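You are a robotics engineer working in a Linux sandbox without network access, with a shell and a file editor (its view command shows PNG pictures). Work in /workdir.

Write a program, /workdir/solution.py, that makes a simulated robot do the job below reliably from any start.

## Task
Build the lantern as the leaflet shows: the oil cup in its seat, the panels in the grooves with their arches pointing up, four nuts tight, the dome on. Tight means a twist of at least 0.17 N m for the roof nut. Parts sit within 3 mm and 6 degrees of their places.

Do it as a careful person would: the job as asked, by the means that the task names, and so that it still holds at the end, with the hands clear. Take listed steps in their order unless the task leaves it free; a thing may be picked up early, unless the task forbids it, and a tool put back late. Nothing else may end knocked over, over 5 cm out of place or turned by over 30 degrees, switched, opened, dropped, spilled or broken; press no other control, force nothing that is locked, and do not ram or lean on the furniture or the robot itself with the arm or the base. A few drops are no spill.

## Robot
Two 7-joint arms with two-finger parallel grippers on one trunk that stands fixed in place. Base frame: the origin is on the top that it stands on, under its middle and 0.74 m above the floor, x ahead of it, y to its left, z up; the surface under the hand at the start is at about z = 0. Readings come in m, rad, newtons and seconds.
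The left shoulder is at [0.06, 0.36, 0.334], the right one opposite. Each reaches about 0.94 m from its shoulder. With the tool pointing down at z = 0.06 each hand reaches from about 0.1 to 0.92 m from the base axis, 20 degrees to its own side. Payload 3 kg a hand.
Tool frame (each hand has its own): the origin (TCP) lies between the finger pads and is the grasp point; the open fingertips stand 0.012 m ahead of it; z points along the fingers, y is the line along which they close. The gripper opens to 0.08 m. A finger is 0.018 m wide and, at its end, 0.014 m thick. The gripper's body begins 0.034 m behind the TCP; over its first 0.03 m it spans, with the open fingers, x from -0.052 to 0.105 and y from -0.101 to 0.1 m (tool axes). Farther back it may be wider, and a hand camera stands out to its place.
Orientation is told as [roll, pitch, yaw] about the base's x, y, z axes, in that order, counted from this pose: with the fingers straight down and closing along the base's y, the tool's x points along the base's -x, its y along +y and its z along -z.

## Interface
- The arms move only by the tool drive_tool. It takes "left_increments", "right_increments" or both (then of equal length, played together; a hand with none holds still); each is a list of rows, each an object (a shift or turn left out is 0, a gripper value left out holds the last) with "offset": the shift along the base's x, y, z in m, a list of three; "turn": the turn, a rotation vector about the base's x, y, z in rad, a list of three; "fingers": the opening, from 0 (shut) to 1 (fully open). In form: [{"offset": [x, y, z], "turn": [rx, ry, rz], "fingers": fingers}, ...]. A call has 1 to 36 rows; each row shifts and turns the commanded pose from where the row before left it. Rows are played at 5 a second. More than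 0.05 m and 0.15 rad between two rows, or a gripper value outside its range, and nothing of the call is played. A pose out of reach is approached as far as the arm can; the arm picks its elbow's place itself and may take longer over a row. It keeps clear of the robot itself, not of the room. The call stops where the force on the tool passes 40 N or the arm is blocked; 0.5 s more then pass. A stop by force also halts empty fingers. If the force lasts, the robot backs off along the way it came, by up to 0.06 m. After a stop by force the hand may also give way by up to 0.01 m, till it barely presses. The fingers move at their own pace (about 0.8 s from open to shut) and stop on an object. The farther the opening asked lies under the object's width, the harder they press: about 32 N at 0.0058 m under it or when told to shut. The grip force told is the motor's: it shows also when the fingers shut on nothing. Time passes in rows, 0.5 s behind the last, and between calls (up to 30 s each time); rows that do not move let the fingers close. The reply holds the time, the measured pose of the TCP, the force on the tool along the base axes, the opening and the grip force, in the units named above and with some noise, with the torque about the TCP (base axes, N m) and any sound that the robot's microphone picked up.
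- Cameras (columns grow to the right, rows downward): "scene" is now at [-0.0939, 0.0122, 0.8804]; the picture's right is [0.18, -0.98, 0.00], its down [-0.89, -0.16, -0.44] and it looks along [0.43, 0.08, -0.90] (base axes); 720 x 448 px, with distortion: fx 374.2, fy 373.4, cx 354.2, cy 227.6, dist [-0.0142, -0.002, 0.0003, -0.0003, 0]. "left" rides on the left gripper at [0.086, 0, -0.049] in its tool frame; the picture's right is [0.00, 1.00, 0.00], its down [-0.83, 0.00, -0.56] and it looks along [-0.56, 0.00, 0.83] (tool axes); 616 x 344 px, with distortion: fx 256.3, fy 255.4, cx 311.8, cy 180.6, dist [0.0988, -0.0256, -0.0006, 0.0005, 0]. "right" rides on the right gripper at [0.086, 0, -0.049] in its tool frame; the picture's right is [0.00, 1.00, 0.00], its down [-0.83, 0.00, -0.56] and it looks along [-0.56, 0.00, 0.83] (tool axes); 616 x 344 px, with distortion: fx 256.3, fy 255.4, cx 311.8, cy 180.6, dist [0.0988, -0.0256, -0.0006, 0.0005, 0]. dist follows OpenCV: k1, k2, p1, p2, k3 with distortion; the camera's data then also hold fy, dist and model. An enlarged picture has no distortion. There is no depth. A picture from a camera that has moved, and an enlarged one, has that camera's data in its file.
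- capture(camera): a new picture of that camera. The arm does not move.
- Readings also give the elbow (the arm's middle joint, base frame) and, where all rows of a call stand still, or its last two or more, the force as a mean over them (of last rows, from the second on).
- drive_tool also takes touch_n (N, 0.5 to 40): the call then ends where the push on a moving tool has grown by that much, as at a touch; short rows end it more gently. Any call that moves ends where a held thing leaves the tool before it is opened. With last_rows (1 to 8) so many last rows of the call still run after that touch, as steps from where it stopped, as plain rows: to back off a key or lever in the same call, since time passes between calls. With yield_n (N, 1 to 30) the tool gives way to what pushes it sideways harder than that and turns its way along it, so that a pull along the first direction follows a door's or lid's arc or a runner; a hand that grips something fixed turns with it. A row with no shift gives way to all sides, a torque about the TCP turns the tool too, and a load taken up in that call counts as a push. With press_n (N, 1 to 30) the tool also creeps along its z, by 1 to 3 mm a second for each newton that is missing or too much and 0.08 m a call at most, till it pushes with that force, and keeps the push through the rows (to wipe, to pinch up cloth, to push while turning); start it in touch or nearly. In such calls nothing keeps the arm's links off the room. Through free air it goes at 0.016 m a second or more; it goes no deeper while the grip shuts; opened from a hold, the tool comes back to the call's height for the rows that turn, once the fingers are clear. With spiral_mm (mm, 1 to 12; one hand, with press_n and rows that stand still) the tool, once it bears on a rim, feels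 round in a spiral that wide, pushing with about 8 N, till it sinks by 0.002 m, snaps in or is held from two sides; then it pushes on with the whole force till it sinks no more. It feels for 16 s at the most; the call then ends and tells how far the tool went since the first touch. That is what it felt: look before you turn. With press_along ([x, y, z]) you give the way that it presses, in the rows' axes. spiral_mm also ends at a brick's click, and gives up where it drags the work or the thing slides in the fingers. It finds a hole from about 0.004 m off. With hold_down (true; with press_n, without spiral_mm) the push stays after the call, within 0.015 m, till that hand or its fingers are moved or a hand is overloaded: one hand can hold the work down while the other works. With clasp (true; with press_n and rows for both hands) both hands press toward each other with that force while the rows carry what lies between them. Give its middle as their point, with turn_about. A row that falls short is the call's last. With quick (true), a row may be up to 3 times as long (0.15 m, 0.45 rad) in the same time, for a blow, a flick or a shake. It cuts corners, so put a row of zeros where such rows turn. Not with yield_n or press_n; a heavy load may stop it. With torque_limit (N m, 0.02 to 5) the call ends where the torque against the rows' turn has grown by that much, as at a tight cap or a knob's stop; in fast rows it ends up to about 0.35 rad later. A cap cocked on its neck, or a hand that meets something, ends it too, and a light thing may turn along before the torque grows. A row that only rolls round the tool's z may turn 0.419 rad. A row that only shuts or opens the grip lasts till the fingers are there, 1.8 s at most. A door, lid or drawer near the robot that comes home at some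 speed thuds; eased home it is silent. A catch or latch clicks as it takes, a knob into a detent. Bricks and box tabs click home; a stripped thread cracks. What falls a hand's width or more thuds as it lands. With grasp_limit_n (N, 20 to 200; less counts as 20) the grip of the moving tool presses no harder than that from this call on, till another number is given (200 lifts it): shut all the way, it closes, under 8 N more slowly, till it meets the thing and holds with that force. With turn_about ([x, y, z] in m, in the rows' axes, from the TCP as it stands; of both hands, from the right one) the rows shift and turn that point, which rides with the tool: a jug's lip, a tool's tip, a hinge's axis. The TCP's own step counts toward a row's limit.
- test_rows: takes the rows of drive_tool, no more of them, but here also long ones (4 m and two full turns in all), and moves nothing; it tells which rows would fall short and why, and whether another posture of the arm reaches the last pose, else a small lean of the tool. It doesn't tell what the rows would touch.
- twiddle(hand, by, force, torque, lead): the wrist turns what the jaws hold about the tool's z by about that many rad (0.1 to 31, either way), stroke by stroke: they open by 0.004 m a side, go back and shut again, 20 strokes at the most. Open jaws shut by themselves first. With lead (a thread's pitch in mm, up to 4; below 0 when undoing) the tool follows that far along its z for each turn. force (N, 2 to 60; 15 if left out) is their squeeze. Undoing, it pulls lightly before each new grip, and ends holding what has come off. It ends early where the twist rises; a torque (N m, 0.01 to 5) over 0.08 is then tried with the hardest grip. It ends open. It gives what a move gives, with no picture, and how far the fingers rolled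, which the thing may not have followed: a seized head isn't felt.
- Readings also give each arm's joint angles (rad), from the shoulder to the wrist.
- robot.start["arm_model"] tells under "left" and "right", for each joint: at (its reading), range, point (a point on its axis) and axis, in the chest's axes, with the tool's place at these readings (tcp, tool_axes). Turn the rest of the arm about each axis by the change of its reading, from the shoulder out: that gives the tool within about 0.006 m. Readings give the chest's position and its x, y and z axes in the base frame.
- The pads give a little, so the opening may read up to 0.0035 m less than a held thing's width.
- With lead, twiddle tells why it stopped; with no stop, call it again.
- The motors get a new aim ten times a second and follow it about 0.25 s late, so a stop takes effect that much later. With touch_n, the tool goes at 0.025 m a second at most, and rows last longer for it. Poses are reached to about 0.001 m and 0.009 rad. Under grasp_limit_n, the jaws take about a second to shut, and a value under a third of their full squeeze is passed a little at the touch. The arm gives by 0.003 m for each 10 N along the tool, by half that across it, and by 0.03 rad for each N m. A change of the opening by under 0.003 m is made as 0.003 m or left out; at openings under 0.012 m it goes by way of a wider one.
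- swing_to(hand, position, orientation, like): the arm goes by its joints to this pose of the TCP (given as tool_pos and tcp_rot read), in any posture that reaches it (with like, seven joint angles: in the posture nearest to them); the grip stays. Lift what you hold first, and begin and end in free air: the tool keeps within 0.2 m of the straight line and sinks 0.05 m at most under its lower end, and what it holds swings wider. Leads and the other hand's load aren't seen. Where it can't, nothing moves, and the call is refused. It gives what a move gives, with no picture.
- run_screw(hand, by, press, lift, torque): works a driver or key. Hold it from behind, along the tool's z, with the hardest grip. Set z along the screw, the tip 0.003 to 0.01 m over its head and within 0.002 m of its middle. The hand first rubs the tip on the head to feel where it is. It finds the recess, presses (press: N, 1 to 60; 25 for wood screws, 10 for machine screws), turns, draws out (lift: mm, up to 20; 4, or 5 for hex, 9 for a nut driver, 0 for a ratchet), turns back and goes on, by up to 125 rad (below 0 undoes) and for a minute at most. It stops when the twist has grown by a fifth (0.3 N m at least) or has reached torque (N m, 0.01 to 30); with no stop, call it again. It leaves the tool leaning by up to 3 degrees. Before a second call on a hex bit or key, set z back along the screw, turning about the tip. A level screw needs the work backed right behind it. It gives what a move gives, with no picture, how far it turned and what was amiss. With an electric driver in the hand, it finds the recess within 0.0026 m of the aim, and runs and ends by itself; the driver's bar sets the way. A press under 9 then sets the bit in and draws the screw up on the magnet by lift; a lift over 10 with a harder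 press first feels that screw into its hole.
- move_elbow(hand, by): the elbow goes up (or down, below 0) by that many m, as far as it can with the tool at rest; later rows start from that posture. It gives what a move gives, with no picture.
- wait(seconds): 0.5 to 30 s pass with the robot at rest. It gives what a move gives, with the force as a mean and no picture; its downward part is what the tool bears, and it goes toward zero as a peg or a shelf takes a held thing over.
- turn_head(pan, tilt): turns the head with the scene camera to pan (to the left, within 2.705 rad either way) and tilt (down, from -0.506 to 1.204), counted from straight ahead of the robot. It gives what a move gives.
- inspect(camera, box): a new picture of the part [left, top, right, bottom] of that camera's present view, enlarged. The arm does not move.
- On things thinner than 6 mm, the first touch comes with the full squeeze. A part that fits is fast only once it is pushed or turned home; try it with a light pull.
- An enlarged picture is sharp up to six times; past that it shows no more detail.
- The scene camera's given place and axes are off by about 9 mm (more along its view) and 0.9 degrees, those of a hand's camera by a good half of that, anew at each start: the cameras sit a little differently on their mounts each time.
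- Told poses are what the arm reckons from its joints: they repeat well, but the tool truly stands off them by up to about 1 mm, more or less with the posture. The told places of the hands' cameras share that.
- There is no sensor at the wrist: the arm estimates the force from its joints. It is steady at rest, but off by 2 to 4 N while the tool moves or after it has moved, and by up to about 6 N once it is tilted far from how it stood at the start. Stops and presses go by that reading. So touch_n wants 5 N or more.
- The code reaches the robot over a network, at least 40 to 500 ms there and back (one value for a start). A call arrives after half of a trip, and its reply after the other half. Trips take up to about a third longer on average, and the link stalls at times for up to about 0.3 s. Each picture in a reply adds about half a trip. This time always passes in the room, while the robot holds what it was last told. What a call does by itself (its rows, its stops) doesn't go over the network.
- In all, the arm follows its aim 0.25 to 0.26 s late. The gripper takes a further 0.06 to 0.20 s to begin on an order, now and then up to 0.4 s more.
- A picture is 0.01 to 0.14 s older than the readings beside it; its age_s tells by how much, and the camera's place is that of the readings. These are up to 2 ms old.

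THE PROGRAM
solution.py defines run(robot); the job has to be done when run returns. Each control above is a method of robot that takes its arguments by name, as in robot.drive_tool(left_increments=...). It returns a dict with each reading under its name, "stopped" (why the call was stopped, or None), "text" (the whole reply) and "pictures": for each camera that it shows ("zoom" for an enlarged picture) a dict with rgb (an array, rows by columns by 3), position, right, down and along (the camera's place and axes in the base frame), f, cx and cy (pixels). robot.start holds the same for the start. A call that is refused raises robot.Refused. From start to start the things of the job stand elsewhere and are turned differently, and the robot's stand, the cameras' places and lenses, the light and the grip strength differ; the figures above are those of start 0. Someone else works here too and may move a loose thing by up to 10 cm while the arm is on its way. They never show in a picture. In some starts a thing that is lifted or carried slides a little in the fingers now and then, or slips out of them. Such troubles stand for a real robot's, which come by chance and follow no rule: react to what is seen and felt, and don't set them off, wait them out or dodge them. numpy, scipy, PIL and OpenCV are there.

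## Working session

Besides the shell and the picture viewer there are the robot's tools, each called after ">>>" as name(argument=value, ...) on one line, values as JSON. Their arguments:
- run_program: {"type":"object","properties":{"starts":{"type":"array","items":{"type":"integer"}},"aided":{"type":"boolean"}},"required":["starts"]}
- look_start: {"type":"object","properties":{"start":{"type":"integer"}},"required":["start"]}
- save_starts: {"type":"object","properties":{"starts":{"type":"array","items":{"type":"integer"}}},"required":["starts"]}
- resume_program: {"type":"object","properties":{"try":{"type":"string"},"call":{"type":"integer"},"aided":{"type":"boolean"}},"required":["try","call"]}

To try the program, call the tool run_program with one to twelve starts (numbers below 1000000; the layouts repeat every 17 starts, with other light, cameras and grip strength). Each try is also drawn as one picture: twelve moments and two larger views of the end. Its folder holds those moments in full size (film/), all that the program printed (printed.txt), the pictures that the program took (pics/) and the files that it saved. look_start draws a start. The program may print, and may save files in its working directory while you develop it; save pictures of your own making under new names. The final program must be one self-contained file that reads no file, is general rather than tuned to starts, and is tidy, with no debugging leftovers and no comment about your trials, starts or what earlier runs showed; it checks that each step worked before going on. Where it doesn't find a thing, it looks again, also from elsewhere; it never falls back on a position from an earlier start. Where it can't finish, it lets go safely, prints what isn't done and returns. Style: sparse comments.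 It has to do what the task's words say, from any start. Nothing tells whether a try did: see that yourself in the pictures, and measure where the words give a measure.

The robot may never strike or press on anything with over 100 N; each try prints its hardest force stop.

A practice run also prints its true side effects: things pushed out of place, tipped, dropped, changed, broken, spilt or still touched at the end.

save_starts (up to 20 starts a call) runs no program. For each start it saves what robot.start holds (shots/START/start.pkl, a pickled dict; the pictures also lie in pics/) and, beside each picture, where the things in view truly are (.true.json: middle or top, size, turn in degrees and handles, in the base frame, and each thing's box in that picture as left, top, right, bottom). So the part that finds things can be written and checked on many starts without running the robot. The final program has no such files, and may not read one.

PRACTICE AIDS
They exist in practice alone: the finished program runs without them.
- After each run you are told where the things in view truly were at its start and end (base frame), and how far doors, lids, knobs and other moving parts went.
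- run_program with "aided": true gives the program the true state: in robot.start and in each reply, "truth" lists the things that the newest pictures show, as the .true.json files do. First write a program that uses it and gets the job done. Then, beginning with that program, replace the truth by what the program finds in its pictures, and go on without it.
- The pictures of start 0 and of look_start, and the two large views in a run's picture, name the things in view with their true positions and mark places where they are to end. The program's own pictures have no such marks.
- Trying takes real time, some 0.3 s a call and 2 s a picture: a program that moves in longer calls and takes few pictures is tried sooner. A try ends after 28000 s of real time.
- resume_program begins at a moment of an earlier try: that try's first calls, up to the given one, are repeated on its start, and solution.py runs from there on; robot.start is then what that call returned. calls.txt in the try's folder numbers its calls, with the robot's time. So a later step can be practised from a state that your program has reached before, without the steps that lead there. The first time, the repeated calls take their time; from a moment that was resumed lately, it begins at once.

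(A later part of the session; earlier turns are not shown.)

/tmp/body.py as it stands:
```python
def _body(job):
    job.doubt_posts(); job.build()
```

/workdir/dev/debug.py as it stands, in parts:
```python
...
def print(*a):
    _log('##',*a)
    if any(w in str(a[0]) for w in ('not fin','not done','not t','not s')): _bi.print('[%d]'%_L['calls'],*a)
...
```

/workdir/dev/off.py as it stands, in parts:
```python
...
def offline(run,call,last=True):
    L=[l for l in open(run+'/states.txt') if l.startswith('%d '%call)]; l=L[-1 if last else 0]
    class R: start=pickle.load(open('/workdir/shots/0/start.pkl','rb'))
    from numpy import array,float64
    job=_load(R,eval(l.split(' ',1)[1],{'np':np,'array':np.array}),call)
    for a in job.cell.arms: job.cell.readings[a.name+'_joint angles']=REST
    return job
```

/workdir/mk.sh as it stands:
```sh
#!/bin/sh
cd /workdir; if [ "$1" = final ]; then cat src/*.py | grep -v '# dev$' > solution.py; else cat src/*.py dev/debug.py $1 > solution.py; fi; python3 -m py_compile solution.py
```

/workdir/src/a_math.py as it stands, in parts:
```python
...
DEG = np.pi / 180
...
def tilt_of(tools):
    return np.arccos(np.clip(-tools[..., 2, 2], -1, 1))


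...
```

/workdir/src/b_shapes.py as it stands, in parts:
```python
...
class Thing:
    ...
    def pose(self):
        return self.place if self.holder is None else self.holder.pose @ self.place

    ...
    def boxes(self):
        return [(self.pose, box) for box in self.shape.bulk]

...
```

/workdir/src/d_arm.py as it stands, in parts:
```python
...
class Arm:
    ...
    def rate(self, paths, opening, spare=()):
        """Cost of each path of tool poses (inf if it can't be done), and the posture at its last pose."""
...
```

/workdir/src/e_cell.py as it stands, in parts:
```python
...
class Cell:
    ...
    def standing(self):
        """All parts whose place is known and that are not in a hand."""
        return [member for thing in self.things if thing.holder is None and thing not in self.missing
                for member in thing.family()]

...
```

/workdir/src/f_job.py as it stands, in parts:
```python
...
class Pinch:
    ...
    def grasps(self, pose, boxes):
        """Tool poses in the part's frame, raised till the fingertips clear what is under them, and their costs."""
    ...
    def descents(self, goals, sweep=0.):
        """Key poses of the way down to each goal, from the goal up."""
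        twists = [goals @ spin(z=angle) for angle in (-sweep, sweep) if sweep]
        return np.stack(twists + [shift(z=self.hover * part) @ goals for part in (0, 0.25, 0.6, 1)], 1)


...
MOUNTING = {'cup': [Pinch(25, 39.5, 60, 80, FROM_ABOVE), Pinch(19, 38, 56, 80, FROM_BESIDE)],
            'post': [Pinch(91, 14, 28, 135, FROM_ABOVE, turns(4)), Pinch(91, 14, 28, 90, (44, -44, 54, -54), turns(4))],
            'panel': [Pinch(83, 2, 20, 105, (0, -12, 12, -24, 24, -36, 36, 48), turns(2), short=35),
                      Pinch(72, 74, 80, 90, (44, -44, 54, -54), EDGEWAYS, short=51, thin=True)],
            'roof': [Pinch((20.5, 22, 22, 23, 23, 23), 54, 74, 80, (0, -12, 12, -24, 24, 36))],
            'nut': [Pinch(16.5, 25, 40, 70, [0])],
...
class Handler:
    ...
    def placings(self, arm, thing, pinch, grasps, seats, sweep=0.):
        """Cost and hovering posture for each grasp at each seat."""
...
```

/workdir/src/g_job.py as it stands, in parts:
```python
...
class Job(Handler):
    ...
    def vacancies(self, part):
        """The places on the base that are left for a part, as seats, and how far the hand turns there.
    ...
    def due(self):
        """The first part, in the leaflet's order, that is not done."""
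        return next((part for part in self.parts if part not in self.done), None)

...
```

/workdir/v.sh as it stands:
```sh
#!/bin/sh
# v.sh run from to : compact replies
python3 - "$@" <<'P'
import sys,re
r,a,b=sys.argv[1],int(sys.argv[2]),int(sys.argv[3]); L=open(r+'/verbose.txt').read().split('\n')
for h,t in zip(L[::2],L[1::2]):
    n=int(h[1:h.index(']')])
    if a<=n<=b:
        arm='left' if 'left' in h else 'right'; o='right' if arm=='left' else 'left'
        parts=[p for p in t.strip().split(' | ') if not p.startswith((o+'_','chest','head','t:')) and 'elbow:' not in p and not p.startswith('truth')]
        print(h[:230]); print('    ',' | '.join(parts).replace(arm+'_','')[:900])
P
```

```bash
cd /workdir; cat dev/faults.py; cat lg.sh resume.sh; ./lg.sh runs/047_start98 520 660 170 | head -80
```

```text
# ---- development: let parts go on purpose to exercise the recovery
_F=dict(rg=np.random.default_rng(int(_time.time())),due=None,count={})
_ODDS={'cup':.6,'post':.5,'panel':.5,'roof':.5,'nut':.3,'dome':.6}; _SPAN=(1,9)
_call2=Cell.call
def call(self,name,**k):
    arm=next((a for a in self.arms if a.load and (k.get('hand')==a.name or a.name+'_increments' in k)),None); rg=_F['rg']
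    if arm and name in('drive_tool','swing_to'):
        t=arm.load[0]
        if _F.get('thing') is not t:
            _F['thing']=t; _F['due']=rg.integers(*_SPAN) if rg.random()<_ODDS[t.kind] and not _F['count'].get(t) else None
        if _F['due'] is not None:
            _F['due']-=1
            if _F['due']<0:
                key=arm.name+'_increments'; _F['due']=None; _F['count'][t]=1
                if name=='drive_tool' and any('offset' in r for r in k[key]): _call2(self,name,**{**k,key:k[key][:rg.integers(1,len(k[key])+1)]})
                _log('## FAULT',t.kind,(t.pose[:3,3]/MM).round())
                _call2(self,'drive_tool',**{key:[{'fingers':min(1,(arm.opening+.004)/.08)}]+[{}]*3})
                r=dict(_call2(self,'drive_tool',**{key:[{'fingers':0}]})); r['stopped']='the held thing left the tool (injected)'; return r
    elif not any(a.load for a in self.arms): _F['thing']=None
    return _call2(self,name,**k)
Cell.call=call
#!/bin/sh
# lg.sh run from to : log lines
awk -v a=$2 -v b=$3 '{n=substr($1,2)+0} n>=a&&n<=b' $1/log.txt | sed 's/np.float64//g; s/array//g; s/ cpu [0-9.]*//; s/  */ /g; s/^\[\([0-9]*\) [0-9]*s\]/\1/' | cut -c1-${4:-150}
#!/bin/sh
# resume.sh runs/X call [body.py] : solution that goes on from a saved state
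cd /workdir
python3 - "$@" > /tmp/res.py <<'P'
import sys
L=[l for l in open(sys.argv[1]+'/states.txt') if l.split()[0]==sys.argv[2]]
print('\n_STATE='+L[0].split(' ',1)[1])
print('def _body(job):\n    job.build()')
if len(sys.argv)>3: print(open(sys.argv[3]).read())
print('''def _run(robot):
    job=_load(robot,_STATE,%s)
    try: _body(job)
    except Trouble as t: print('not finished:',t)'''%sys.argv[2])
P
./mk.sh /tmp/res.py
523 insert left panel 
524 fit v524 panel* 0.83 mv [ 0.4 -0.3 -0. ] [-0.2 -0.3 0. ] err [-0.8 -0.1 -0.7] -0.3 tilt 0.2/0
524 fit v524 panel* 0.83 mv [0. 0. 2.7] [ 0. -0. -0.] err [-1. -0. -1.] -0.4 tilt 0.3/0
524 fit v524 panel* 0.83 mv [ 0.1 -0.1 -0. ] [-0.1 -0.1 0. ] err [-0.9 -0. -1. ] -0.3 tilt 0.2/0
524 fit v524 panel* 0.67 mv [0. 0. 4.2] [ 0. -0. -0.] err [-1. -0. -7.5] -0.4 tilt 0.3/0
524 fit v524 panel* 0.67 mv [-0.1 0. 0. ] [0. 0. 0.] err [-1. -0. -7.5] -0.4 tilt 0.3/0
524 fit v524 panel* 0.58 mv [0. 0. 2.3] [ 0. -0. -0.] err [ -1. -0. -17.4] -0.4 tilt 0.3/0
524 fit v524 panel* 0.58 mv [-0.1 0. 0. ] [-0. 0.1 0.1] err [ -1. 0. -17.4] -0.3 tilt 0.3/0
524 fit v524 panel* 0.82 mv [-0.3 0.2 -0. ] [ 0. -0. -0.] err [-1.3 0.2 -0.7] -0.4 tilt 0.3/0
524 fit v524 panel* 0.82 mv [ 0.2 -0.1 -0. ] [-0.1 -0.1 0. ] err [-1.2 0.1 -0.7] -0.3 tilt 0.2/0
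524 fit v524 base 0.66 mv [0. 0.4 0. ] [ 0. 0. -0.1] err [ 0.7 -0.4 0. ] -0.3 tilt 0.0/0
527 fit v527 panel* 0.88 mv [ 0. 0. -0.] [-0. -0. 0.1] err [-0.2 0.3 0.2] -0.3 tilt 0.2/0
527 fit v527 panel* 0.88 mv [0. 0. 3.] [ 0. 0. -0.] err [-0.3 0.3 0.2] -0.4 tilt 0.1/0
527 fit v527 panel* 0.88 mv [ 0. 0. -0.] [-0. 0. 0.1] err [-0.2 0.3 0.2] -0.3 tilt 0.1/0
527 fit v527 panel* 0.69 mv [0. 0. 3.8] [ 0. 0. -0.] err [-0.3 0.3 -7. ] -0.4 tilt 0.1/0
527 fit v527 panel* 0.70 mv [-0. -0. 0.] [ 0. 0. -0.] err [-0.3 0.2 -7. ] -0.4 tilt 0.1/0
527 fit v527 panel* 0.66 mv [0. 0. 4.4] [ 0. 0. -0.] err [ -0.3 0.3 -14.4] -0.4 tilt 0.1/0
527 fit v527 panel* 0.67 mv [-0. -0. 0.] [-0.1 0. 0.1] err [ -0.2 0.3 -14.4] -0.3 tilt 0.2/0
527 fit v527 panel* 0.88 mv [-0. 0. -0.] [ 0. 0. -0.] err [-0.3 0.3 0.2] -0.4 tilt 0.1/0
527 fit v527 panel* 0.88 mv [ 0. 0. -0.] [-0. 0. 0.1] err [-0.3 0.3 0.2] -0.3 tilt 0.1/0
527 fit v527 base 0.66 mv [-0.2 -0. -0. ] [0. 0. 0.1] err [ 0.5 -0.4 0. ] -0.2 tilt 0.0/0
528 fit v528 panel* 0.82 mv [-0.1 0. 0. ] [ 0. 0.1 -0. ] err [-0.3 0.3 0.2] -0.4 tilt 0.1/0
528 fit v528 base 0.64 mv [-0.2 -0.1 0. ] [0. 0. 0.1] err [ 0.3 -0.5 0. ] -0.1 tilt 0.0/0
528 fit v528 post 0.72 mv [ 0.2 -0. -0. ] [-0. -0.2 0.6] err [-0.4 -0.3 -0.5] 1.0 tilt 0.2/0
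528 fit v528 post 0.65 mv [-0.1 0.1 0. ] [-0.1 -0.3 -0.1] err [ 0.1 -0.7 -0.5] 0.1 tilt 0.3/0
533 ## panel left [ 0.1 -0.1 -0.2] [0. 1.4 2.3]
533 release left panel base 
537 fit v537 base 0.66 mv [ 0.5 -0.1 -0. ] [ 0. 0. -0.2] err [ 0.8 -0.6 0. ] -0.3 tilt 0.0/0
537 fit v537 panel 0.93 mv [ 0. 0. -0.] [-0. 0. 0.4] err [-0.5 -0.5 -0.5] 0.1 tilt 0.1/0
537 fit v537 panel 0.83 mv [ 0. 0.1 -0.7] [ 0. 0. -0.] err [-0.5 -0.5 5.8] -0.4 tilt 0.0/0
537 fit v537 panel 0.77 mv [ 0. 0. -1.8] [ 0. 0. -0.] err [-0.5 -0.5 12.7] -0.4 tilt 0.0/0
537 fit v537 panel 0.69 mv [ 0. 0. -3.7] [ 0. 0. -0.] err [-0.5 -0.5 18.8] -0.4 tilt 0.0/0
537 fit v537 panel 0.56 mv [ 0. 0. -2.] [ 0. 0. -0.] err [-0.5 -0.5 28.5] -0.4 tilt 0.0/0
537 fit v537 panel 0.48 mv [ 0. 0. -2.1] [ 0. 0. -0.] err [-0.5 -0.5 36.4] -0.4 tilt 0.0/0
537 fit v537 post 0.71 mv [0.3 0. 0. ] [-0.1 -0.2 -0.2] err [ 0.4 -0.7 -0.5] 0.6 tilt 0.2/0
537 fit v537 post 0.71 mv [ 0.4 -0. 0. ] [-0.1 -0.3 -0. ] err [ 0.4 -0.7 -0.5] 0.7 tilt 0.3/0
537 fit v537 post 0.77 mv [ 0. -0.4 0. ] [-0.3 -0.4 0.5] err [ 0.9 -0.5 -0.5] 0.2 tilt 0.4/0
537 fit v537 post 0.77 mv [-0. -0.5 0. ] [-0.3 -0.4 0.4] err [ 0.9 -0.5 -0.5] 0.1 tilt 0.5/0
537 fit v537 post 0.72 mv [ 0.1 -0.2 0. ] [-0.1 -0.3 -0.3] err [ 0.3 -0.3 -0.5] -0.6 tilt 0.3/0
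537 fit v537 post 0.73 mv [ 0.2 -0.3 0. ] [-0.1 -0.4 -0.3] err [ 0.3 -0.3 -0.5] -0.5 tilt 0.4/0
537 fit v537 post 0.66 mv [0.2 0.1 0. ] [-0.1 -0.6 -0.6] err [ 0.7 -0.8 -0.5] 0.1 tilt 0.6/0
537 fit v537 post 0.67 mv [0.3 0.1 0. ] [-0.1 -0.6 -0.5] err [ 0.7 -0.8 -0.5] 0.2 tilt 0.6/0
537 choose ('panel', 1.12, 'left', ([ 0.31, 0.04, -0.47, 2.42, 0.03, 0.68, -1.35]), 'pinch 0 tilt 0')
537 approach panel 
540 fit v540 panel rack 0.92 mv [ 0.1 -0.1 0. ] [ 0. 0. -0.2] 
542 fit v542 panel 0.75 mv [-0.4 1.3 -0. ] [-1.1 2.4 0.1] err [ 0.1 1. -0.6] 0.1 tilt 2.7/3
542 take panel 
548 ## FAULT panel [542. 438. 83.]
550 ## trouble: the held thing left the tool (injected)
550 recover panel
555 seek panel
571 candidates (([0.65, 0.48, 0.01]), [567, 569, 571])
571 merit -0.14 (0.12 -0.50) [616. 468. 51.] tilt 0 err [21. 8.2 28.3] 0.2 tilt 0.4/90
571 merit 0.08 (0.21 -0.24) [579. 453. 51.] tilt 1 err [-15.7 -7.4 28.4] -0.2 tilt 0.5/90
571 merit 0.09 (0.19 -0.19) [609. 468. 51.] tilt 13 err [13.6 8.2 27.5] 0.0 tilt 13.0/90
571 merit 0.10 (0.18 -0.16) [589. 455. 50.] tilt 14 err [-5.6 -4.7 26.9] -0.7 tilt 14.4/90
571 merit 0.75 (0.73 0.06) [596. 460. 24.] tilt 91 err [0.7 0.1 0.7] 0.0 tilt 90.7/90
571 merit 0.77 (0.74 0.06) [596. 460. 24.] tilt 91 err [0.7 0. 0.8] 0.1 tilt 90.6/90
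571 merit 0.63 (0.60 0.06) [596. 460. 20.] tilt 97 err [ 0.6 0.4 -3.4] -0.1 tilt 97.1/90
571 merit 0.76 (0.73 0.06) [596. 460. 24.] tilt 91 err [0.7 0.1 0.7] 0.0 tilt 90.7/90
571 merit 0.76 (0.73 0.06) [596. 460. 24.] tilt 91 err [0.7 0.1 0.7] 0.0 tilt 90.7/90
571 merit 0.80 (0.77 0.06) [596. 460. 24.] tilt 89 err [ 0.7 -0. 0.9] 0.0 tilt 89.4/90
571 merit 0.76 (0.73 0.06) [596. 460. 24.] tilt 91 err [0.7 0.1 0.8] 0.1 tilt 90.6/90
571 merit 0.63 (0.60 0.06) [596. 460. 19.] tilt 98 err [ 0.6 0.4 -3.7] -0.1 tilt 97.7/90
571 merit 0.76 (0.73 0.06) [596. 460. 24.] tilt 91 err [0.7 0.1 0.7] 0.0 tilt 90.7/90
571 merit 0.80 (0.77 0.06) [596. 460. 24.] tilt 89 err [ 0.7 -0. 0.9] 0.0 tilt 89.4/90
571 merit 0.80 (0.77 0.06) [596. 460. 24.] tilt 89 err [ 0.7 -0. 0.9] 0.0 tilt 89.4/90
571 merit 0.78 (0.75 0.06) [596. 460. 24.] tilt 90 err [ 0.7 -0.1 1. ] 0.1 tilt 90.3/90
571 choose ('panel', inf)
571 make_room panel
571 lay_down panel 
571 choose ('panel', 5.08, 'left', ([-0.25, 0.5 , 0.04, 1.95, 0.08, 1.17, 0.15]), 'pinch 1 tilt 27')
571 approach panel 
573 fit v573 panel 0.74 mv [-10.6 -4.5 -0.6] [-0. 0. -0.1] err [-9.9 -4.6 0.3] -0.1 tilt 89.4/90
573 ## trouble: the panel stands off the place that was planned for
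573 recover panel
576 choose ('panel', inf)
576 make_room panel
576 lay_down panel 
576 choose ('panel', 4.89, 'left', ([-0.23, 0.47, 0.03, 1.99, 0.09, 1.15, 0.15]), 'pinch 1 tilt 27')
```

```bash
cd /workdir; cat dev/debug.py dev/off.py; cat show.py | head -50
```

```text
# ---- development hooks
import pickle as _pk, time as _time, traceback as _tb, builtins as _bi
np.set_printoptions(precision=2,suppress=True,linewidth=170)
_L={'n':0,'calls':0,'views':[],'cell':None,'quiet':0}
_KIND={'lantern base':'base','oil cup':'cup','lantern roof':'roof','lantern dome':'dome','roof nut':'nut','grooved post':'post','pierced panel':'panel','post rack':'post rack','panel rack':'panel rack'}
_MID={'base':9,'cup':13,'roof':9,'dome':39,'nut':16.7,'post':57.5,'panel':45.5,'post rack':8.5,'panel rack':11}
_f=open('log.txt','w'); _v=open('verbose.txt','w')
def _log(*a):
    c=_L['cell']; _bi.print('[%d %.0fs]'%(_L['calls'],c.readings['t'] if c else 0),*a,file=_f,flush=True)
def print(*a):
    _log('##',*a)
    if any(w in str(a[0]) for w in ('not fin','not done','not t','not s')): _bi.print('[%d]'%_L['calls'],*a)
_call=Cell.call
def call(self,name,**k):
    _L['cell']=self
    try: r=_call(self,name,**k)
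    except Trouble:
        _log('REFUSED',name,{a:np.round(b,3).tolist() if a in('position','orientation','like') else b for a,b in k.items()},[a.joints for a in self.arms]); raise
    _L['calls']+=1
    if name!='inspect':
        kk={a:(('%d rows sum %s %s %s'%(len(b),np.sum([x.get('offset',[0,0,0]) for x in b],0)*1000,np.sum([x.get('turn',[0,0,0]) for x in b],0)/DEG,[x['fingers'] for x in b if 'fingers' in x])) if 'increments' in a else (np.round(b,3).tolist() if isinstance(b,list) else b)) for a,b in k.items()}
        _bi.print('[%d]'%_L['calls'],name,kk,'\n   ',r['text'].replace('\n',' | '),file=_v,flush=True)
    if r.get('stopped') and 'as much as was asked' not in r['stopped']: _log('STOP',name,r['stopped'])
    if r.get('heard'): _log('HEARD',name,r['heard'])
    if name=='inspect': _L['pic']=r['pictures']['zoom']; _L['truth']=r.get('truth',[])
    return r
Cell.call=call
def _state(c):
    return [(t.kind,t.pose,getattr(t.holder,'kind',getattr(t.holder,'name',None))) for t in c.known()]
_look=Arm.look
def look(self,*a,**k):
    v=_look(self,*a,**k); v.id=_L['calls']; v.truth=_L['truth']; v.fits=[]
    p=dict(_L['pic']); p['rgb']=cv2.imencode('.png',p['rgb'])[1]
    _pk.dump(dict(id=v.id,pic=p,mount=inv(frame(p['position'],[p[a] for a in('right','down','along')]))@v.pose,wood=self.wood,tool=self.pose,opening=self.opening,truth=v.truth,state=_state(self.cell),arm=self.name),_L['out']); _L['out'].flush()
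    return v
Arm.look=look
def _err(t,truth):
    c=apply(t.pose,np.array([0,0,_MID[t.kind]*MM])); L=[u for u in truth if _KIND.get(u['name'])==t.kind]
    if not L: return ''
    u=min(L,key=lambda u:norm(c-u['centre'])); per={'base':90,'roof':90,'post':360,'panel':180,'post rack':180,'panel rack':180}.get(t.kind)
    y=(heading(t.pose[:3,0])/DEG-u['yaw']+per/2)%per-per/2 if per else 0
    return 'err %s %.1f tilt %.1f/%s'%(((c-u['centre'])/MM).round(1),y,np.arccos(np.clip(t.pose[2,2],-1,1))/DEG,u['tilt'])
_fit=View.fit
def fit(self,thing,axes,spread,others=()):
    b=thing.pose; s=_fit(self,thing,axes,spread,others); whole=thing.kind!='panel rack'
    if not _L['quiet']:
        w,r=gap(b,thing.pose); held=thing.holder in _L['cell'].arms
        _log('  fit v%d'%self.id,thing.kind+'*'*held,'%.2f'%s,'mv',(w/MM).round(1),(r/DEG).round(1),_err(thing,self.truth))
        _pk.dump(dict(fit=self.id,kind=thing.kind,dots=self.project(self.contour(thing.family() if whole else [thing],[o for o in others if o not in (thing.family() if whole else [thing])])[0])),_L['out'])
    return s
View.fit=fit
_ident=View.identify
def identify(self,*a):
    _L['quiet']=1; r=_ident(self,*a); _L['quiet']=0
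    s=' '.join('%s %.2f'%(f[1].kind,f[0]) for f in sorted(self.found,key=lambda f:-f[0])[:4])
    if r: b=r[0].pose; r[0].move(r[1]); s+=' at %s '%r[1][:3,3]+_err(r[0],self.truth); r[0].move(b)
    _log('  identify v%d'%self.id,s); return r
View.identify=identify
def _wrap(cls,name,show=None):
    f=getattr(cls,name)
    def g(self,*a,**k):
        if not show: _log(name,*[getattr(x,'kind',getattr(x,'name','')) for x in a])
        t=_time.process_time(); r=f(self,*a,**k)
        if show: _log(name,show(self,a,r),'cpu %.1f'%(_time.process_time()-t))
        return r
    setattr(cls,name,g)
for n in('approach','take','insert','set_down','release','recover','make_room','clear_round','stand_up','lay_down','screw','prepare','drag','seek','rake','fetch','return_to','straighten','check_panels','doubt_posts'): _wrap(Job,n)
_wrap(Job,'choose',lambda s,a,r:(a[0].kind,round(float(r.cost),2))+((r.arm.name,r.posture.round(2),'pinch %d tilt %.0f'%(a[1].index(r.pinch),tilt_of(a[0].pose@r.grasp)/DEG)) if r.arm else ()))
def _pose(t,P): 
    b=t.pose; t.move(P); s='%s tilt %.0f '%((apply(P,np.array([0,0,_MID[t.kind]*MM]))/MM).round(0),np.arccos(np.clip(P[2,2],-1,1))/DEG)+_err(t,_L.get('truth',[])); t.move(b); return s
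_wrap(Search,'merit',lambda s,a,r:'%.2f (%.2f %.2f) '%(r,*s.parts)+_pose(s.thing,s.thing.pose))
_wrap(Search,'candidates',lambda s,a,r:(a[0].round(3),[v.id for v in s.views]))
_wrap(Cell,'map_room',lambda s,a,r:(round(s.far,3),round(s.left,3),round(s.right,3),[(t.pose[:2,3].round(3),round(heading(t.pose[:3,0])/DEG)) for t in s.leaflet]))
_wrap(Arm,'calibrate',lambda s,a,r:np.r_[s.eye[:3,3]*1000,gap(SAME,s.eye)[1]/DEG])
_PINCHES=[None,ANYHOW,RING]+[p for d in(MOUNTING,MOVING) for L in d.values() for p in L]
def _everything(job): return job.cell.arms+[job.base]+job.racks+job.parts
def _save(job):
    c=job.cell; E=_everything(job); ix=lambda t:None if t is None else E.index(t)
    d=dict(things=[(ix(t.holder),t.place.tolist()) for t in E[2:]],listed=[ix(t) for t in c.things],missing=[ix(t) for t in c.missing],
           leaning=[ix(t) for t in job.leaning],slack=[ix(t) for t in job.slack],checked=bool(job.panels_checked),unsure=[ix(t) for t in job.unsure],holds=[(_PINCHES.index(a.pinch),a.width,a.patience) for a in c.arms],arms=[(SAME.tolist(),np.array(a.wood).tolist(),a.eye.tolist()) for a in c.arms],fix=[(p.tolist(),[float(x) for x in b]) for p,b in c.fixtures],
           edges=[float(x) for x in(c.far,c.left,c.right)],leaflet=[t.pose.tolist() for t in c.leaflet],model=c.readings['arm_model'],
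           lens=[{k:(np.array(v).tolist() if k!='rgb' else v.shape) for k,v in a.lens.items() if k in('rgb','f','cx','cy','position','right','down','along')} for a in c.arms])
    _bi.print(_L['calls'],repr(d),file=open('states.txt','a'))
def _load(robot,d,calls):
    st=dict(robot.start); st['arm_model']=d['model']; st['pictures']={n:dict(l,rgb=np.zeros(l['rgb'])) for n,l in zip(('left','right'),d['lens'])}
    class P:
        start=st
        def __getattr__(s,n): return getattr(robot,n)
    job=Job(P()); c=job.cell; E=_everything(job); _L['calls']=calls; _L['cell']=c
    for t,(h,p) in zip(E[2:],d['things']): t.attach(None if h is None else E[h],np.array(p))
    c.things=[E[k] for k in d['listed']]; c.missing=[E[k] for k in d['missing']]
    for a,(m,w,e) in zip(c.arms,d['arms']): a.wood,a.eye=np.array(w),np.array(e)@np.array(m)
    job.leaning={E[k] for k in d.get('leaning',[])}; job.slack={E[k] for k in d.get('slack',[])}; job.panels_checked=d.get('checked',False)
    job.unsure={E[k] for k in d.get('unsure',[])}
    for a,(p,w,n) in zip(c.arms,d.get('holds',[])): a.pinch,a.width,a.patience=_PINCHES[p],w,n
    while job.due() and job.settled(job.due()): job.done.add(job.due())
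    c.fixtures=[(np.array(p),tuple(b)) for p,b in d['fix']]; c.far,c.left,c.right=d['edges']; c.leaflet=[Thing('leaflet',np.array(p)) for p in d['leaflet']]
    return job
def _saving(name):
    f=getattr(Job,name)
    def g(self,*a,**k):
        _save(self); return f(self,*a,**k)
    setattr(Job,name,g)
for n in('mount','prepare','site_base','recover','straighten','check_panels'): _saving(n)
_run=run
def run(robot):
    _L['out']=open('views.pkl','wb')
    try: _run(robot)
    except Exception: _bi.print(_tb.format_exc())
    _log('END cpu',_time.process_time()); _L['out'].close()
import os; os.environ['OMP_NUM_THREADS']=os.environ['OPENBLAS_NUM_THREADS']='1'
exec(open('/workdir/dev/lib.py').read())
os.chdir('/tmp'); exec(open('/workdir/dev/debug.py').read()); import builtins; print=builtins.print; os.chdir('/workdir')
def offline(run,call,last=True):
    L=[l for l in open(run+'/states.txt') if l.startswith('%d '%call)]; l=L[-1 if last else 0]
    class R: start=pickle.load(open('/workdir/shots/0/start.pkl','rb'))
    from numpy import array,float64
    job=_load(R,eval(l.split(' ',1)[1],{'np':np,'array':np.array}),call)
    for a in job.cell.arms: job.cell.readings[a.name+'_joint angles']=REST
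    return job
import sys,pickle,cv2,numpy as np
run=sys.argv[1]; ids=[int(a) for a in sys.argv[3:]]; cols=int(sys.argv[2]); f=open(run+'/views.pkl','rb'); ims={}; k=3/cols if cols<3 else 1
C=[(255,0,0),(0,255,0),(0,255,255),(255,0,255)]; n={}
while 1:
    try: e=pickle.load(f)
    except Exception: break
    if e.get('id') in ids:
        im=cv2.imdecode(e['pic']['rgb'],1); im=cv2.resize((255*(im/255)**.85).astype(np.uint8),None,fx=k,fy=k,interpolation=cv2.INTER_CUBIC); cv2.putText(im,str(e['id']),(3,14),0,.5,(255,255,0)); ims[e['id']]=im; n[e['id']]=0
    if e.get('fit') in ims:
        for u in e['dots']: cv2.circle(ims[e['fit']],tuple(((u+.5)*k*16-8).astype(int)),11,C[n[e['fit']]%4],-1,cv2.LINE_AA,4)
        n[e['fit']]+=1
L=[ims[i] for i in ids if i in ims]; L+=[L[0]*0]*(-len(L)%cols)
cv2.imwrite('v/a.png',np.vstack([np.hstack(L[i:i+cols]) for i in range(0,len(L),cols)])[...,::-1])
```

```bash
cd /workdir; ./lg.sh runs/047_start98 571 660 130 | grep -v -e merit -e choose -e make_room -e lay_down -e recover| head -50; python3 show.py runs/047_start98 3 567 571 573 578 580 583
```

```text
571 candidates (([0.65, 0.48, 0.01]), [567, 569, 571])
571 approach panel 
573 fit v573 panel 0.74 mv [-10.6 -4.5 -0.6] [-0. 0. -0.1] err [-9.9 -4.6 0.3] -0.1 tilt 89.4/90
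573 ## trouble: the panel stands off the place that was planned for
576 approach panel 
578 fit v578 panel 0.79 mv [ 0.1 -0.2 -0.3] [0. 0. 0.2] err [-9.9 -4.7 0.6] 0.1 tilt 89.4/90
580 fit v580 panel 0.85 mv [-0.4 -0.3 -0.5] [ 0. -0. -0.1] err [-10.2 -5. 0.4] 0.0 tilt 89.4/90
580 ## trouble: the panel lies the other way round than was planned for
583 approach panel 
587 fit v587 panel 0.87 mv [11.2 4.8 -0.2] [-0. 0. 0.1] err [ 1.1 -0.2 0.7] 0.1 tilt 90.6/90
587 ## trouble: the panel stands off the place that was planned for
590 approach panel 
592 fit v592 panel 0.89 mv [ 0. -0.2 0.2] [-0. 0. -0.] err [ 1.1 -0.4 1.1] 0.1 tilt 90.6/90
594 fit v594 panel 0.85 mv [ 0.3 0.4 -0.9] [0. 0. 0.] err [ 1.4 -0.1 -0. ] 0.1 tilt 90.6/90
594 ## trouble: the panel lies the other way round than was planned for
597 approach panel 
600 fit v600 panel 0.74 mv [-11.3 -4.9 -0.8] [ 0. -0. 0.1] err [-9.9 -4.9 0.1] 0.2 tilt 89.4/90
600 ## trouble: the panel stands off the place that was planned for
603 approach panel 
605 fit v605 panel 0.87 mv [-0.2 0.1 -0.8] [-0. -0. -0.1] err [-10.1 -5. 0.1] 0.0 tilt 89.4/90
607 fit v607 panel 0.79 mv [-0.4 0.1 -0.3] [ 0. 0. -0.] err [-10.5 -4.9 0.5] 0.0 tilt 89.4/90
607 ## trouble: the panel lies the other way round than was planned for
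610 approach panel 
613 fit v613 panel 0.88 mv [11.5 4.5 -0.2] [-0. -0. 0.1] err [ 1.1 -0.4 0.7] 0.1 tilt 90.6/90
613 ## trouble: the panel stands off the place that was planned for
616 approach panel 
618 fit v618 panel 0.88 mv [0.2 0.2 0.4] [ 0. -0. -0.] err [ 1.3 -0.3 1.3] 0.1 tilt 90.6/90
620 fit v620 panel 0.86 mv [ 0. 0.2 -1. ] [ 0. -0. 0.1] err [ 1.3 -0.1 -0.1] 0.2 tilt 90.6/90
620 ## trouble: the panel lies the other way round than was planned for
623 approach panel 
626 fit v626 panel 0.73 mv [-11.2 -4.3 -0.5] [-0. -0. -0.1] err [-9.9 -4.4 0.4] 0.1 tilt 89.4/90
626 ## trouble: the panel stands off the place that was planned for
629 approach panel 
631 fit v631 panel 0.76 mv [-0.1 -0.3 -0. ] [-0. 0. -0.1] err [-9.9 -4.7 0.9] 0.0 tilt 89.4/90
633 fit v633 panel 0.84 mv [ 0.1 -0.5 -0.6] [-0. 0. -0.1] err [-9.7 -5.2 0.3] -0.0 tilt 89.4/90
633 ## trouble: the panel lies the other way round than was planned for
636 approach panel 
640 fit v640 panel 0.85 mv [10.6 4.7 -0.1] [0. 0. 0.] err [ 0.9 -0.6 0.8] 0.0 tilt 90.6/90
640 ## trouble: the panel stands off the place that was planned for
640 ## not finished: too many troubles in one step
645 ## not done: a panel is not in its place
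645 ## not done: a panel is not in its place
645 ## not done: a roof is not in its place
645 ## not done: a nut is not in its place
645 ## not done: a nut is not in its place
645 ## not done: a nut is not in its place
645 ## not done: a nut is not in its place
645 ## not done: a dome is not in its place
645 END
```

View /workdir/v/a.png

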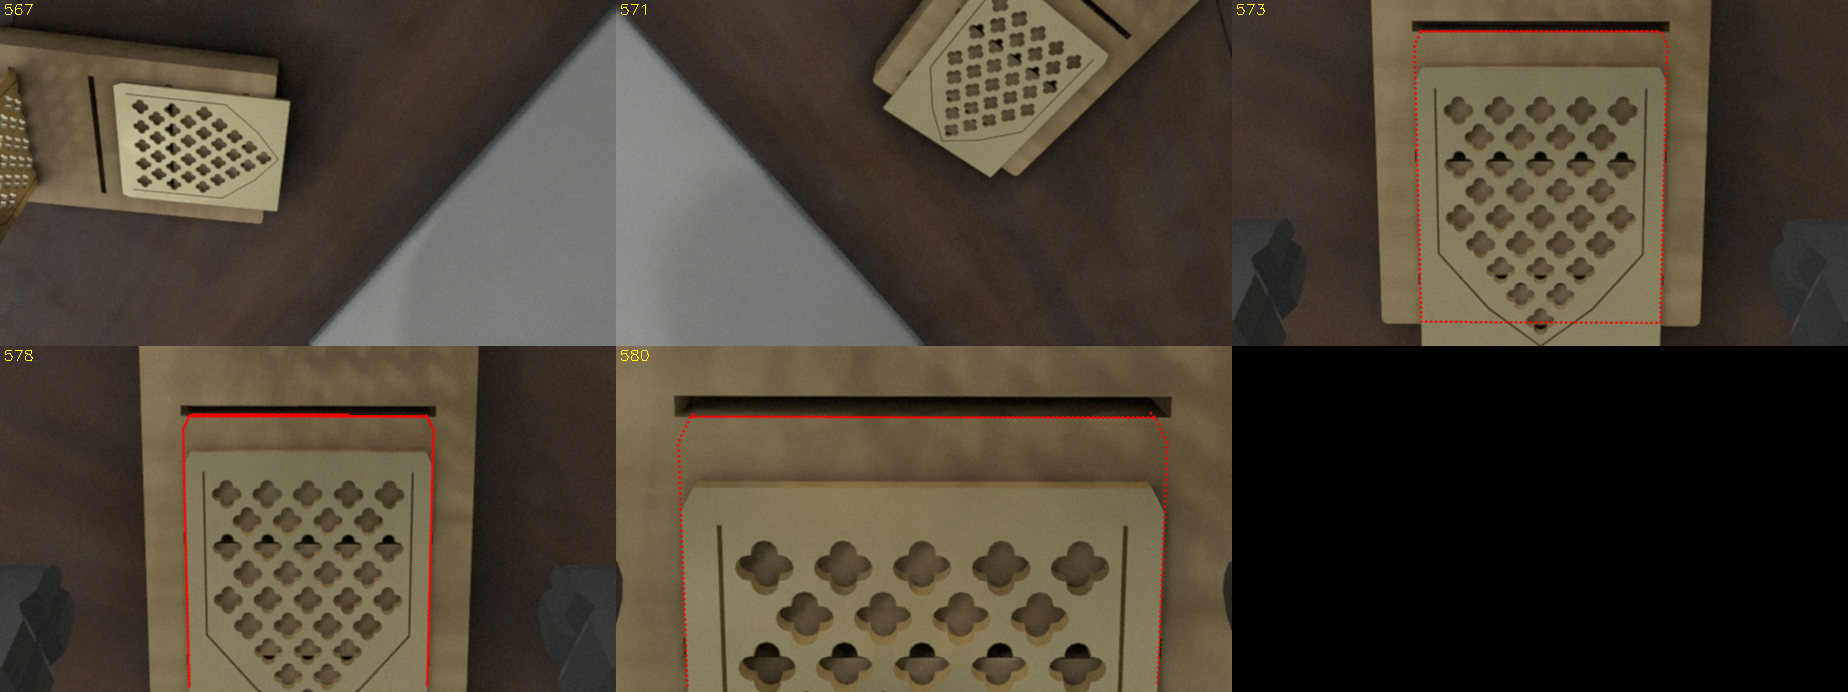

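```bash
cd /workdir; ./lg.sh runs/047_start96 340 540 150 | grep -v -e merit -e "fit v.*post\*" -e recover| head -90
```

```text
340 fit v340 base 0.77 mv [0.2 0. 0. ] [0. 0. 0.4] err [ 0.2 -0.1 0. ] 0.7 tilt 0.0/0
340 fit v340 post 0.82 mv [-0.1 -0. 0. ] [ 0.1 0.3 -1. ] err [ 0.6 -0.9 -0.5] -0.3 tilt 0.3/0
340 fit v340 post 0.65 mv [-0.1 -0. -1.7] [0. 0. 0.] err [ 0.3 -0.8 4.8] 0.7 tilt 0.0/0
340 fit v340 post 0.79 mv [-0.2 0.2 0. ] [-0.1 0.1 0.5] err [ 0.9 -0.1 -0.5] 0.2 tilt 0.2/0
340 fit v340 post 0.79 mv [-0.2 0.2 0. ] [-0.1 0.2 0.5] err [ 0.9 -0.1 -0.5] 0.2 tilt 0.2/0
340 fit v340 post 0.82 mv [-0.1 -0. 0. ] [ 0.1 0.3 -0.9] err [ 0.6 -0.9 -0.5] -0.2 tilt 0.3/0
340 fit v340 post 0.82 mv [-0.1 0. 0. ] [ 0.1 0.3 -0.9] err [ 0.6 -0.9 -0.5] -0.2 tilt 0.3/0
340 choose ('post', 1.51, 'right', ([ 0.73, 0.29, 0.65, 2.03, -0.23, 0.89, -1.04]), 'pinch 0 tilt 0')
340 approach post 
342 fit v342 post rack 0.79 mv [-0.2 -0. 0. ] [ 0. 0. -0.1] 
344 fit v344 post 0.73 mv [-0.3 0.2 0. ] [ 0.1 0.5 -0.3] err [ 0.3 -0.6 -0.5] 0.2 tilt 0.5/0
344 take post 
349 ## FAULT post [190. 214. 22.]
351 ## trouble: the held thing left the tool (injected)
358 insert right post 
359 fit v359 base 0.84 mv [-0.9 0.5 -0. ] [0. 0. 0.] err [-0.7 0.4 0. ] 0.7 tilt 0.0/0
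362 fit v362 base 0.78 mv [-0.1 -0.9 -0. ] [ 0. 0. -0.] err [-0.8 -0.5 0. ] 0.7 tilt 0.0/0
363 fit v363 base 0.67 mv [-0.3 -0. 0. ] [ 0. 0. -0.1] err [-1.2 -0.5 0. ] 0.6 tilt 0.0/0
367 ## post left [ 0. 0.1 -0.7] [ 1.9 -0.3 -0.8]
367 release right post base 
371 fit v371 base 0.76 mv [-0. 0.6 0. ] [0. 0. 0.1] err [-1.2 0.1 0. ] 0.7 tilt 0.0/0
371 fit v371 post 0.87 mv [-0.3 0.1 0. ] [ 0.3 -0. 0.1] err [-1.2 -0.4 -0.5] -0.2 tilt 0.3/0
371 fit v371 post 0.66 mv [-0. 0.1 -0.9] [ 0. 0. -0.] err [-0.9 -0.1 5.6] -0.3 tilt 0.0/0
371 fit v371 post 0.64 mv [-0. 0. 0.] [-0.1 0.1 1.3] err [-0.4 -0.2 -0.5] 1.0 tilt 0.1/0
371 fit v371 post 0.65 mv [-0.1 -0. 0. ] [-0.1 0.1 1.3] err [-0.4 -0.2 -0.5] 0.9 tilt 0.2/0
371 fit v371 post 0.80 mv [0.1 0.5 0. ] [ 0.2 0. -0. ] err [-0.7 -0.4 -0.5] 0.6 tilt 0.2/0
371 fit v371 post 0.81 mv [0.1 0.6 0. ] [ 0.3 0. -0. ] err [-0.7 -0.4 -0.5] 0.6 tilt 0.3/0
371 fit v371 post 0.87 mv [-0.3 0.1 0. ] [ 0.3 -0. 0.1] err [-1.2 -0.4 -0.5] -0.2 tilt 0.3/0
371 fit v371 post 0.86 mv [-0.2 0.2 0. ] [ 0.3 -0.1 0.2] err [-1.1 -0.4 -0.5] -0.1 tilt 0.3/0
371 choose ('post', 4.37, 'right', ([-0.05, 0.48, 1.42, 2.26, -0.41, 0.76, -0.91]), 'pinch 0 tilt 12')
371 approach post 
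374 fit v374 post rack 0.85 mv [-0.2 0.6 0. ] [0. 0. 0.2] 
376 fit v376 post 0.77 mv [-0.3 -0.4 0. ] [ 0.3 0.6 -0.7] err [ 0.9 -0.8 -0.5] -0.0 tilt 0.7/0
376 take post 
384 insert right post 
385 fit v385 base 0.83 mv [0.3 0.8 0. ] [ 0. 0. -0.2] err [-0.9 0.9 0. ] 0.5 tilt 0.0/0
387 ## FAULT post [394. 12. 28.]
389 ## trouble: the held thing left the tool (injected)
394 set_down right post 
397 release right post 
400 seek post
418 candidates (([0.65, 0.08, 0.01]), [414, 416, 418])
418 choose ('post', inf)
418 make_room post
418 lay_down post 
418 choose ('post', 5.3)
418 lay_down post 
418 choose ('post', inf)
418 clear_round post
418 rake post
420 STOP drive_tool stopped in row 4 (left hand): the force on the tool passed its limit at 40 N (the readings are from after the stop); the commanded
420 ## trouble: stopped in row 4 (left hand): the force on the tool passed its limit at 40 N (the readings are from after the stop); the commanded pos
423 choose ('post', inf)
423 make_room post
423 lay_down post 
423 choose ('post', 5.3)
423 lay_down post 
423 choose ('post', inf)
423 clear_round post
423 rake post
432 seek post
450 fit v448 base 0.73 mv [ 0.6 -0.8 -0. ] [ 0. 0. -0.] err [-0.2 0.1 0. ] 0.5 tilt 0.0/0
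450 fit v448 base 0.73 mv [ 0. -0.1 -0. ] [0. 0. 0.] err [-0.2 -0. 0. ] 0.5 tilt 0.0/0
450 candidates (([0.55, 0.12, 0.01]), [446, 448, 450])
450 choose ('post', inf)
450 make_room post
450 lay_down post 
450 choose ('post', 5.19, 'left', ([0.4 , 0.65, 0.03, 1.75, 0.06, 1.33, 0.11]), 'pinch 1 tilt 34')
450 approach post 
452 fit v452 post 0.86 mv [-0.5 -0. 0.4] [-0. 0. 0.1] err [-0. 0.1 0.4] -82.3 tilt 90.0/90
454 fit v454 post 0.95 mv [-0. 0.1 0.9] [ 0. -0. -0.1] err [-0. 0.3 0.9] -82.4 tilt 90.0/90
454 take post 
460 set_down left post 
465 release left post 
469 fit v469 post 0.85 mv [-0.3 -0.1 -0.2] [ 0. 0. -0.1] err [-0.1 0.4 -0.2] -82.3 tilt 90.0/90
469 choose ('post', inf)
469 make_room post
469 lay_down post 
469 choose ('post', 2.63, 'left', ([ 0.45, 0.55, -0.04, 1.97, -0.05, 0.64, -1.12]), 'pinch 0 tilt 3')
469 approach post 
471 fit v471 post 0.83 mv [ 0.5 0.3 -0.1] [ 0. 0. -0.] err [ 0.5 0.7 -0.1] -82.3 tilt 90.0/90
473 fit v473 post 0.80 mv [-0.1 -0.5 -0.4] [ 0. 0. -0.1] err [ 0.5 0.2 -0.4] -82.4 tilt 90.0/90
473 take post 
479 set_down left post 
483 release left post 
487 fit v487 post 0.83 mv [-5.2 -3.1 0. ] [ 0. 0. -0.1] err [-0.2 -0.3 0. ] -82.4 tilt 90.0/90
487 choose ('post', inf)
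487 make_room post
487 lay_down post 
487 choose ('post', 2.51, 'left', ([ 0.2 , 0.36, -0.17, 2.32, 0.03, 0.49, -1.05]), 'pinch 0 tilt 3')
```

```bash
cd /workdir; ./v.sh runs/047_start96 419 421 | cut -c1-500; cat > /tmp/t.py <<'E'
exec(open('/workdir/dev/off.py').read())
job=offline('runs/047_start96',487)
post=job.due(); print(post.kind,post.pose.round(3), job.base.pose.round(3), job.cell.far, job.cell.left)
for t in job.cell.standing(): print(t.kind,t.pose[:3,3].round(3),end='; ')
places,seats,sweep=job.vacancies(post)
print(len(seats))
for pinch in MOUNTING['post']:
    g,e=pinch.grasps(post.pose,job.cell.boxes([post])); print('grasps',len(g),tilt_of(post.pose@g)/DEG)
    if not len(g): continue
    for arm in job.cell.arms:
        c,p=arm.rate(pinch.descents(post.pose@g),pinch.opening,[post]); print(arm.name,c)
        print(job.placings(arm,post,pinch,g,seats,0)[0])
E
python3 /tmp/t.py; python3 show.py runs/047_start96 3 414 416 418 446 448 450
```

```text
[419] swing_to {'hand': 'left', 'position': [0.632, 0.151, 0.175], 'orientation': [-0.0, -0.0, 0.0], 'like': [0.373, 0.376, -0.024, 1.989, 0.013, 0.777, 0.341]} 
     tool_pos: [0.6324, 0.1512, 0.1748] | tcp_rot: [-0.002, 0.0, 0.0] | contact_force: [0.4, -1.6, -0.3] | wrist_torque: [-0.03, 0.13, 0.12] | opening: 0.0796 | grasp_force: 0.0 | joint angles: [0.363, 0.377, -0.014, 1.988, 0.01, 0.777, 0.342]
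[420] drive_tool {'left_increments': '4 rows sum [  -0.52    0.1  -135.31] [0.11 0.   0.  ] [0.0]'} 
     tool_pos: [0.6334, 0.1506, 0.1142] | tcp_rot: [-0.004, 0.005, 0.0] | contact_force: [-1.3, -0.4, -1.0] | wrist_torque: [-0.09, -0.01, 0.15] | opening: 0.0251 | grasp_force: 0.2 | joint angles: [0.358, 0.492, -0.009, 1.988, 0.016, 0.665, 0.339] | left joints allow a turn about the tool's z of: [4.538, -2.269] | stops so far: 1, the hardest at 40 N | stopped in row 4 (left hand): the force on the tool passed its limit at 40 N (the readings are from after the stop); the commanded pose is now t
[421] drive_tool {'left_increments': '5 rows sum [  0.   0. 100.] [0. 0. 0.] []'} 
     tool_pos: [0.6333, 0.1507, 0.2142] | tcp_rot: [-0.004, 0.003, 0.0] | contact_force: [-0.5, -0.6, 0.6] | wrist_torque: [-0.06, 0.09, 0.18] | opening: 0.0251 | grasp_force: 0.0 | joint angles: [0.358, 0.318, -0.009, 1.96, 0.01, 0.866, 0.344] | left joints allow a turn about the tool's z of: [4.538, -1.745] | stops so far: 1, the hardest at 40 N
post [[-0.   -0.87 -0.49  0.6 ]
 [ 0.   -0.49  0.87  0.31]
 [-1.    0.    0.    0.01]
 [ 0.    0.    0.    1.  ]] [[ 0.59 -0.8   0.    0.45]
 [ 0.8   0.59  0.    0.02]
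 [ 0.    0.    1.    0.  ]
 [ 0.    0.    0.    1.  ]] 0.75 0.6199999999999612
base [0.45 0.02 0.  ]; cup [0.45 0.02 0.01]; post [ 0.46 -0.04  0.  ]; post [0.44 0.08 0.  ]; post [0.51 0.03 0.  ]; post rack [0.2  0.24 0.  ]; panel rack [ 0.43  0.2  -0.  ]; panel [0.49 0.19 0.01]; panel [0.45 0.2  0.01]; panel [0.41 0.21 0.01]; panel [0.38 0.22 0.01]; roof [ 0.47 -0.19  0.  ]; nut [0.22 0.   0.  ]; nut [ 0.6  -0.12  0.  ]; nut [ 0.34 -0.18  0.  ]; nut [0.28 0.1  0.  ]; dome [ 0.36 -0.4   0.  ]; post [0.6  0.31 0.01]; 4
grasps 4 [54. 54. 44. 35.]
left [1.22  inf  inf  inf]
[[ inf  inf  inf  inf]
 [ inf 4.17  inf  inf]
 [ inf 4.39  inf  inf]
 [ inf 4.58  inf  inf]]
right [inf inf inf inf]
[[ inf  inf  inf  inf]
 [1.19  inf  inf  inf]
 [1.41  inf  inf  inf]
 [1.6   inf  inf  inf]]
grasps 4 [46. 46. 36. 36.]
left [ inf 0.76  inf 0.38]
[[ inf 4.34  inf  inf]
 [ inf  inf  inf  inf]
 [ inf 4.56  inf  inf]
 [ inf  inf  inf  inf]]
right [inf inf inf inf]
[[1.36  inf  inf  inf]
 [ inf  inf  inf  inf]
 [1.58  inf  inf  inf]
 [ inf  inf  inf  inf]]
```

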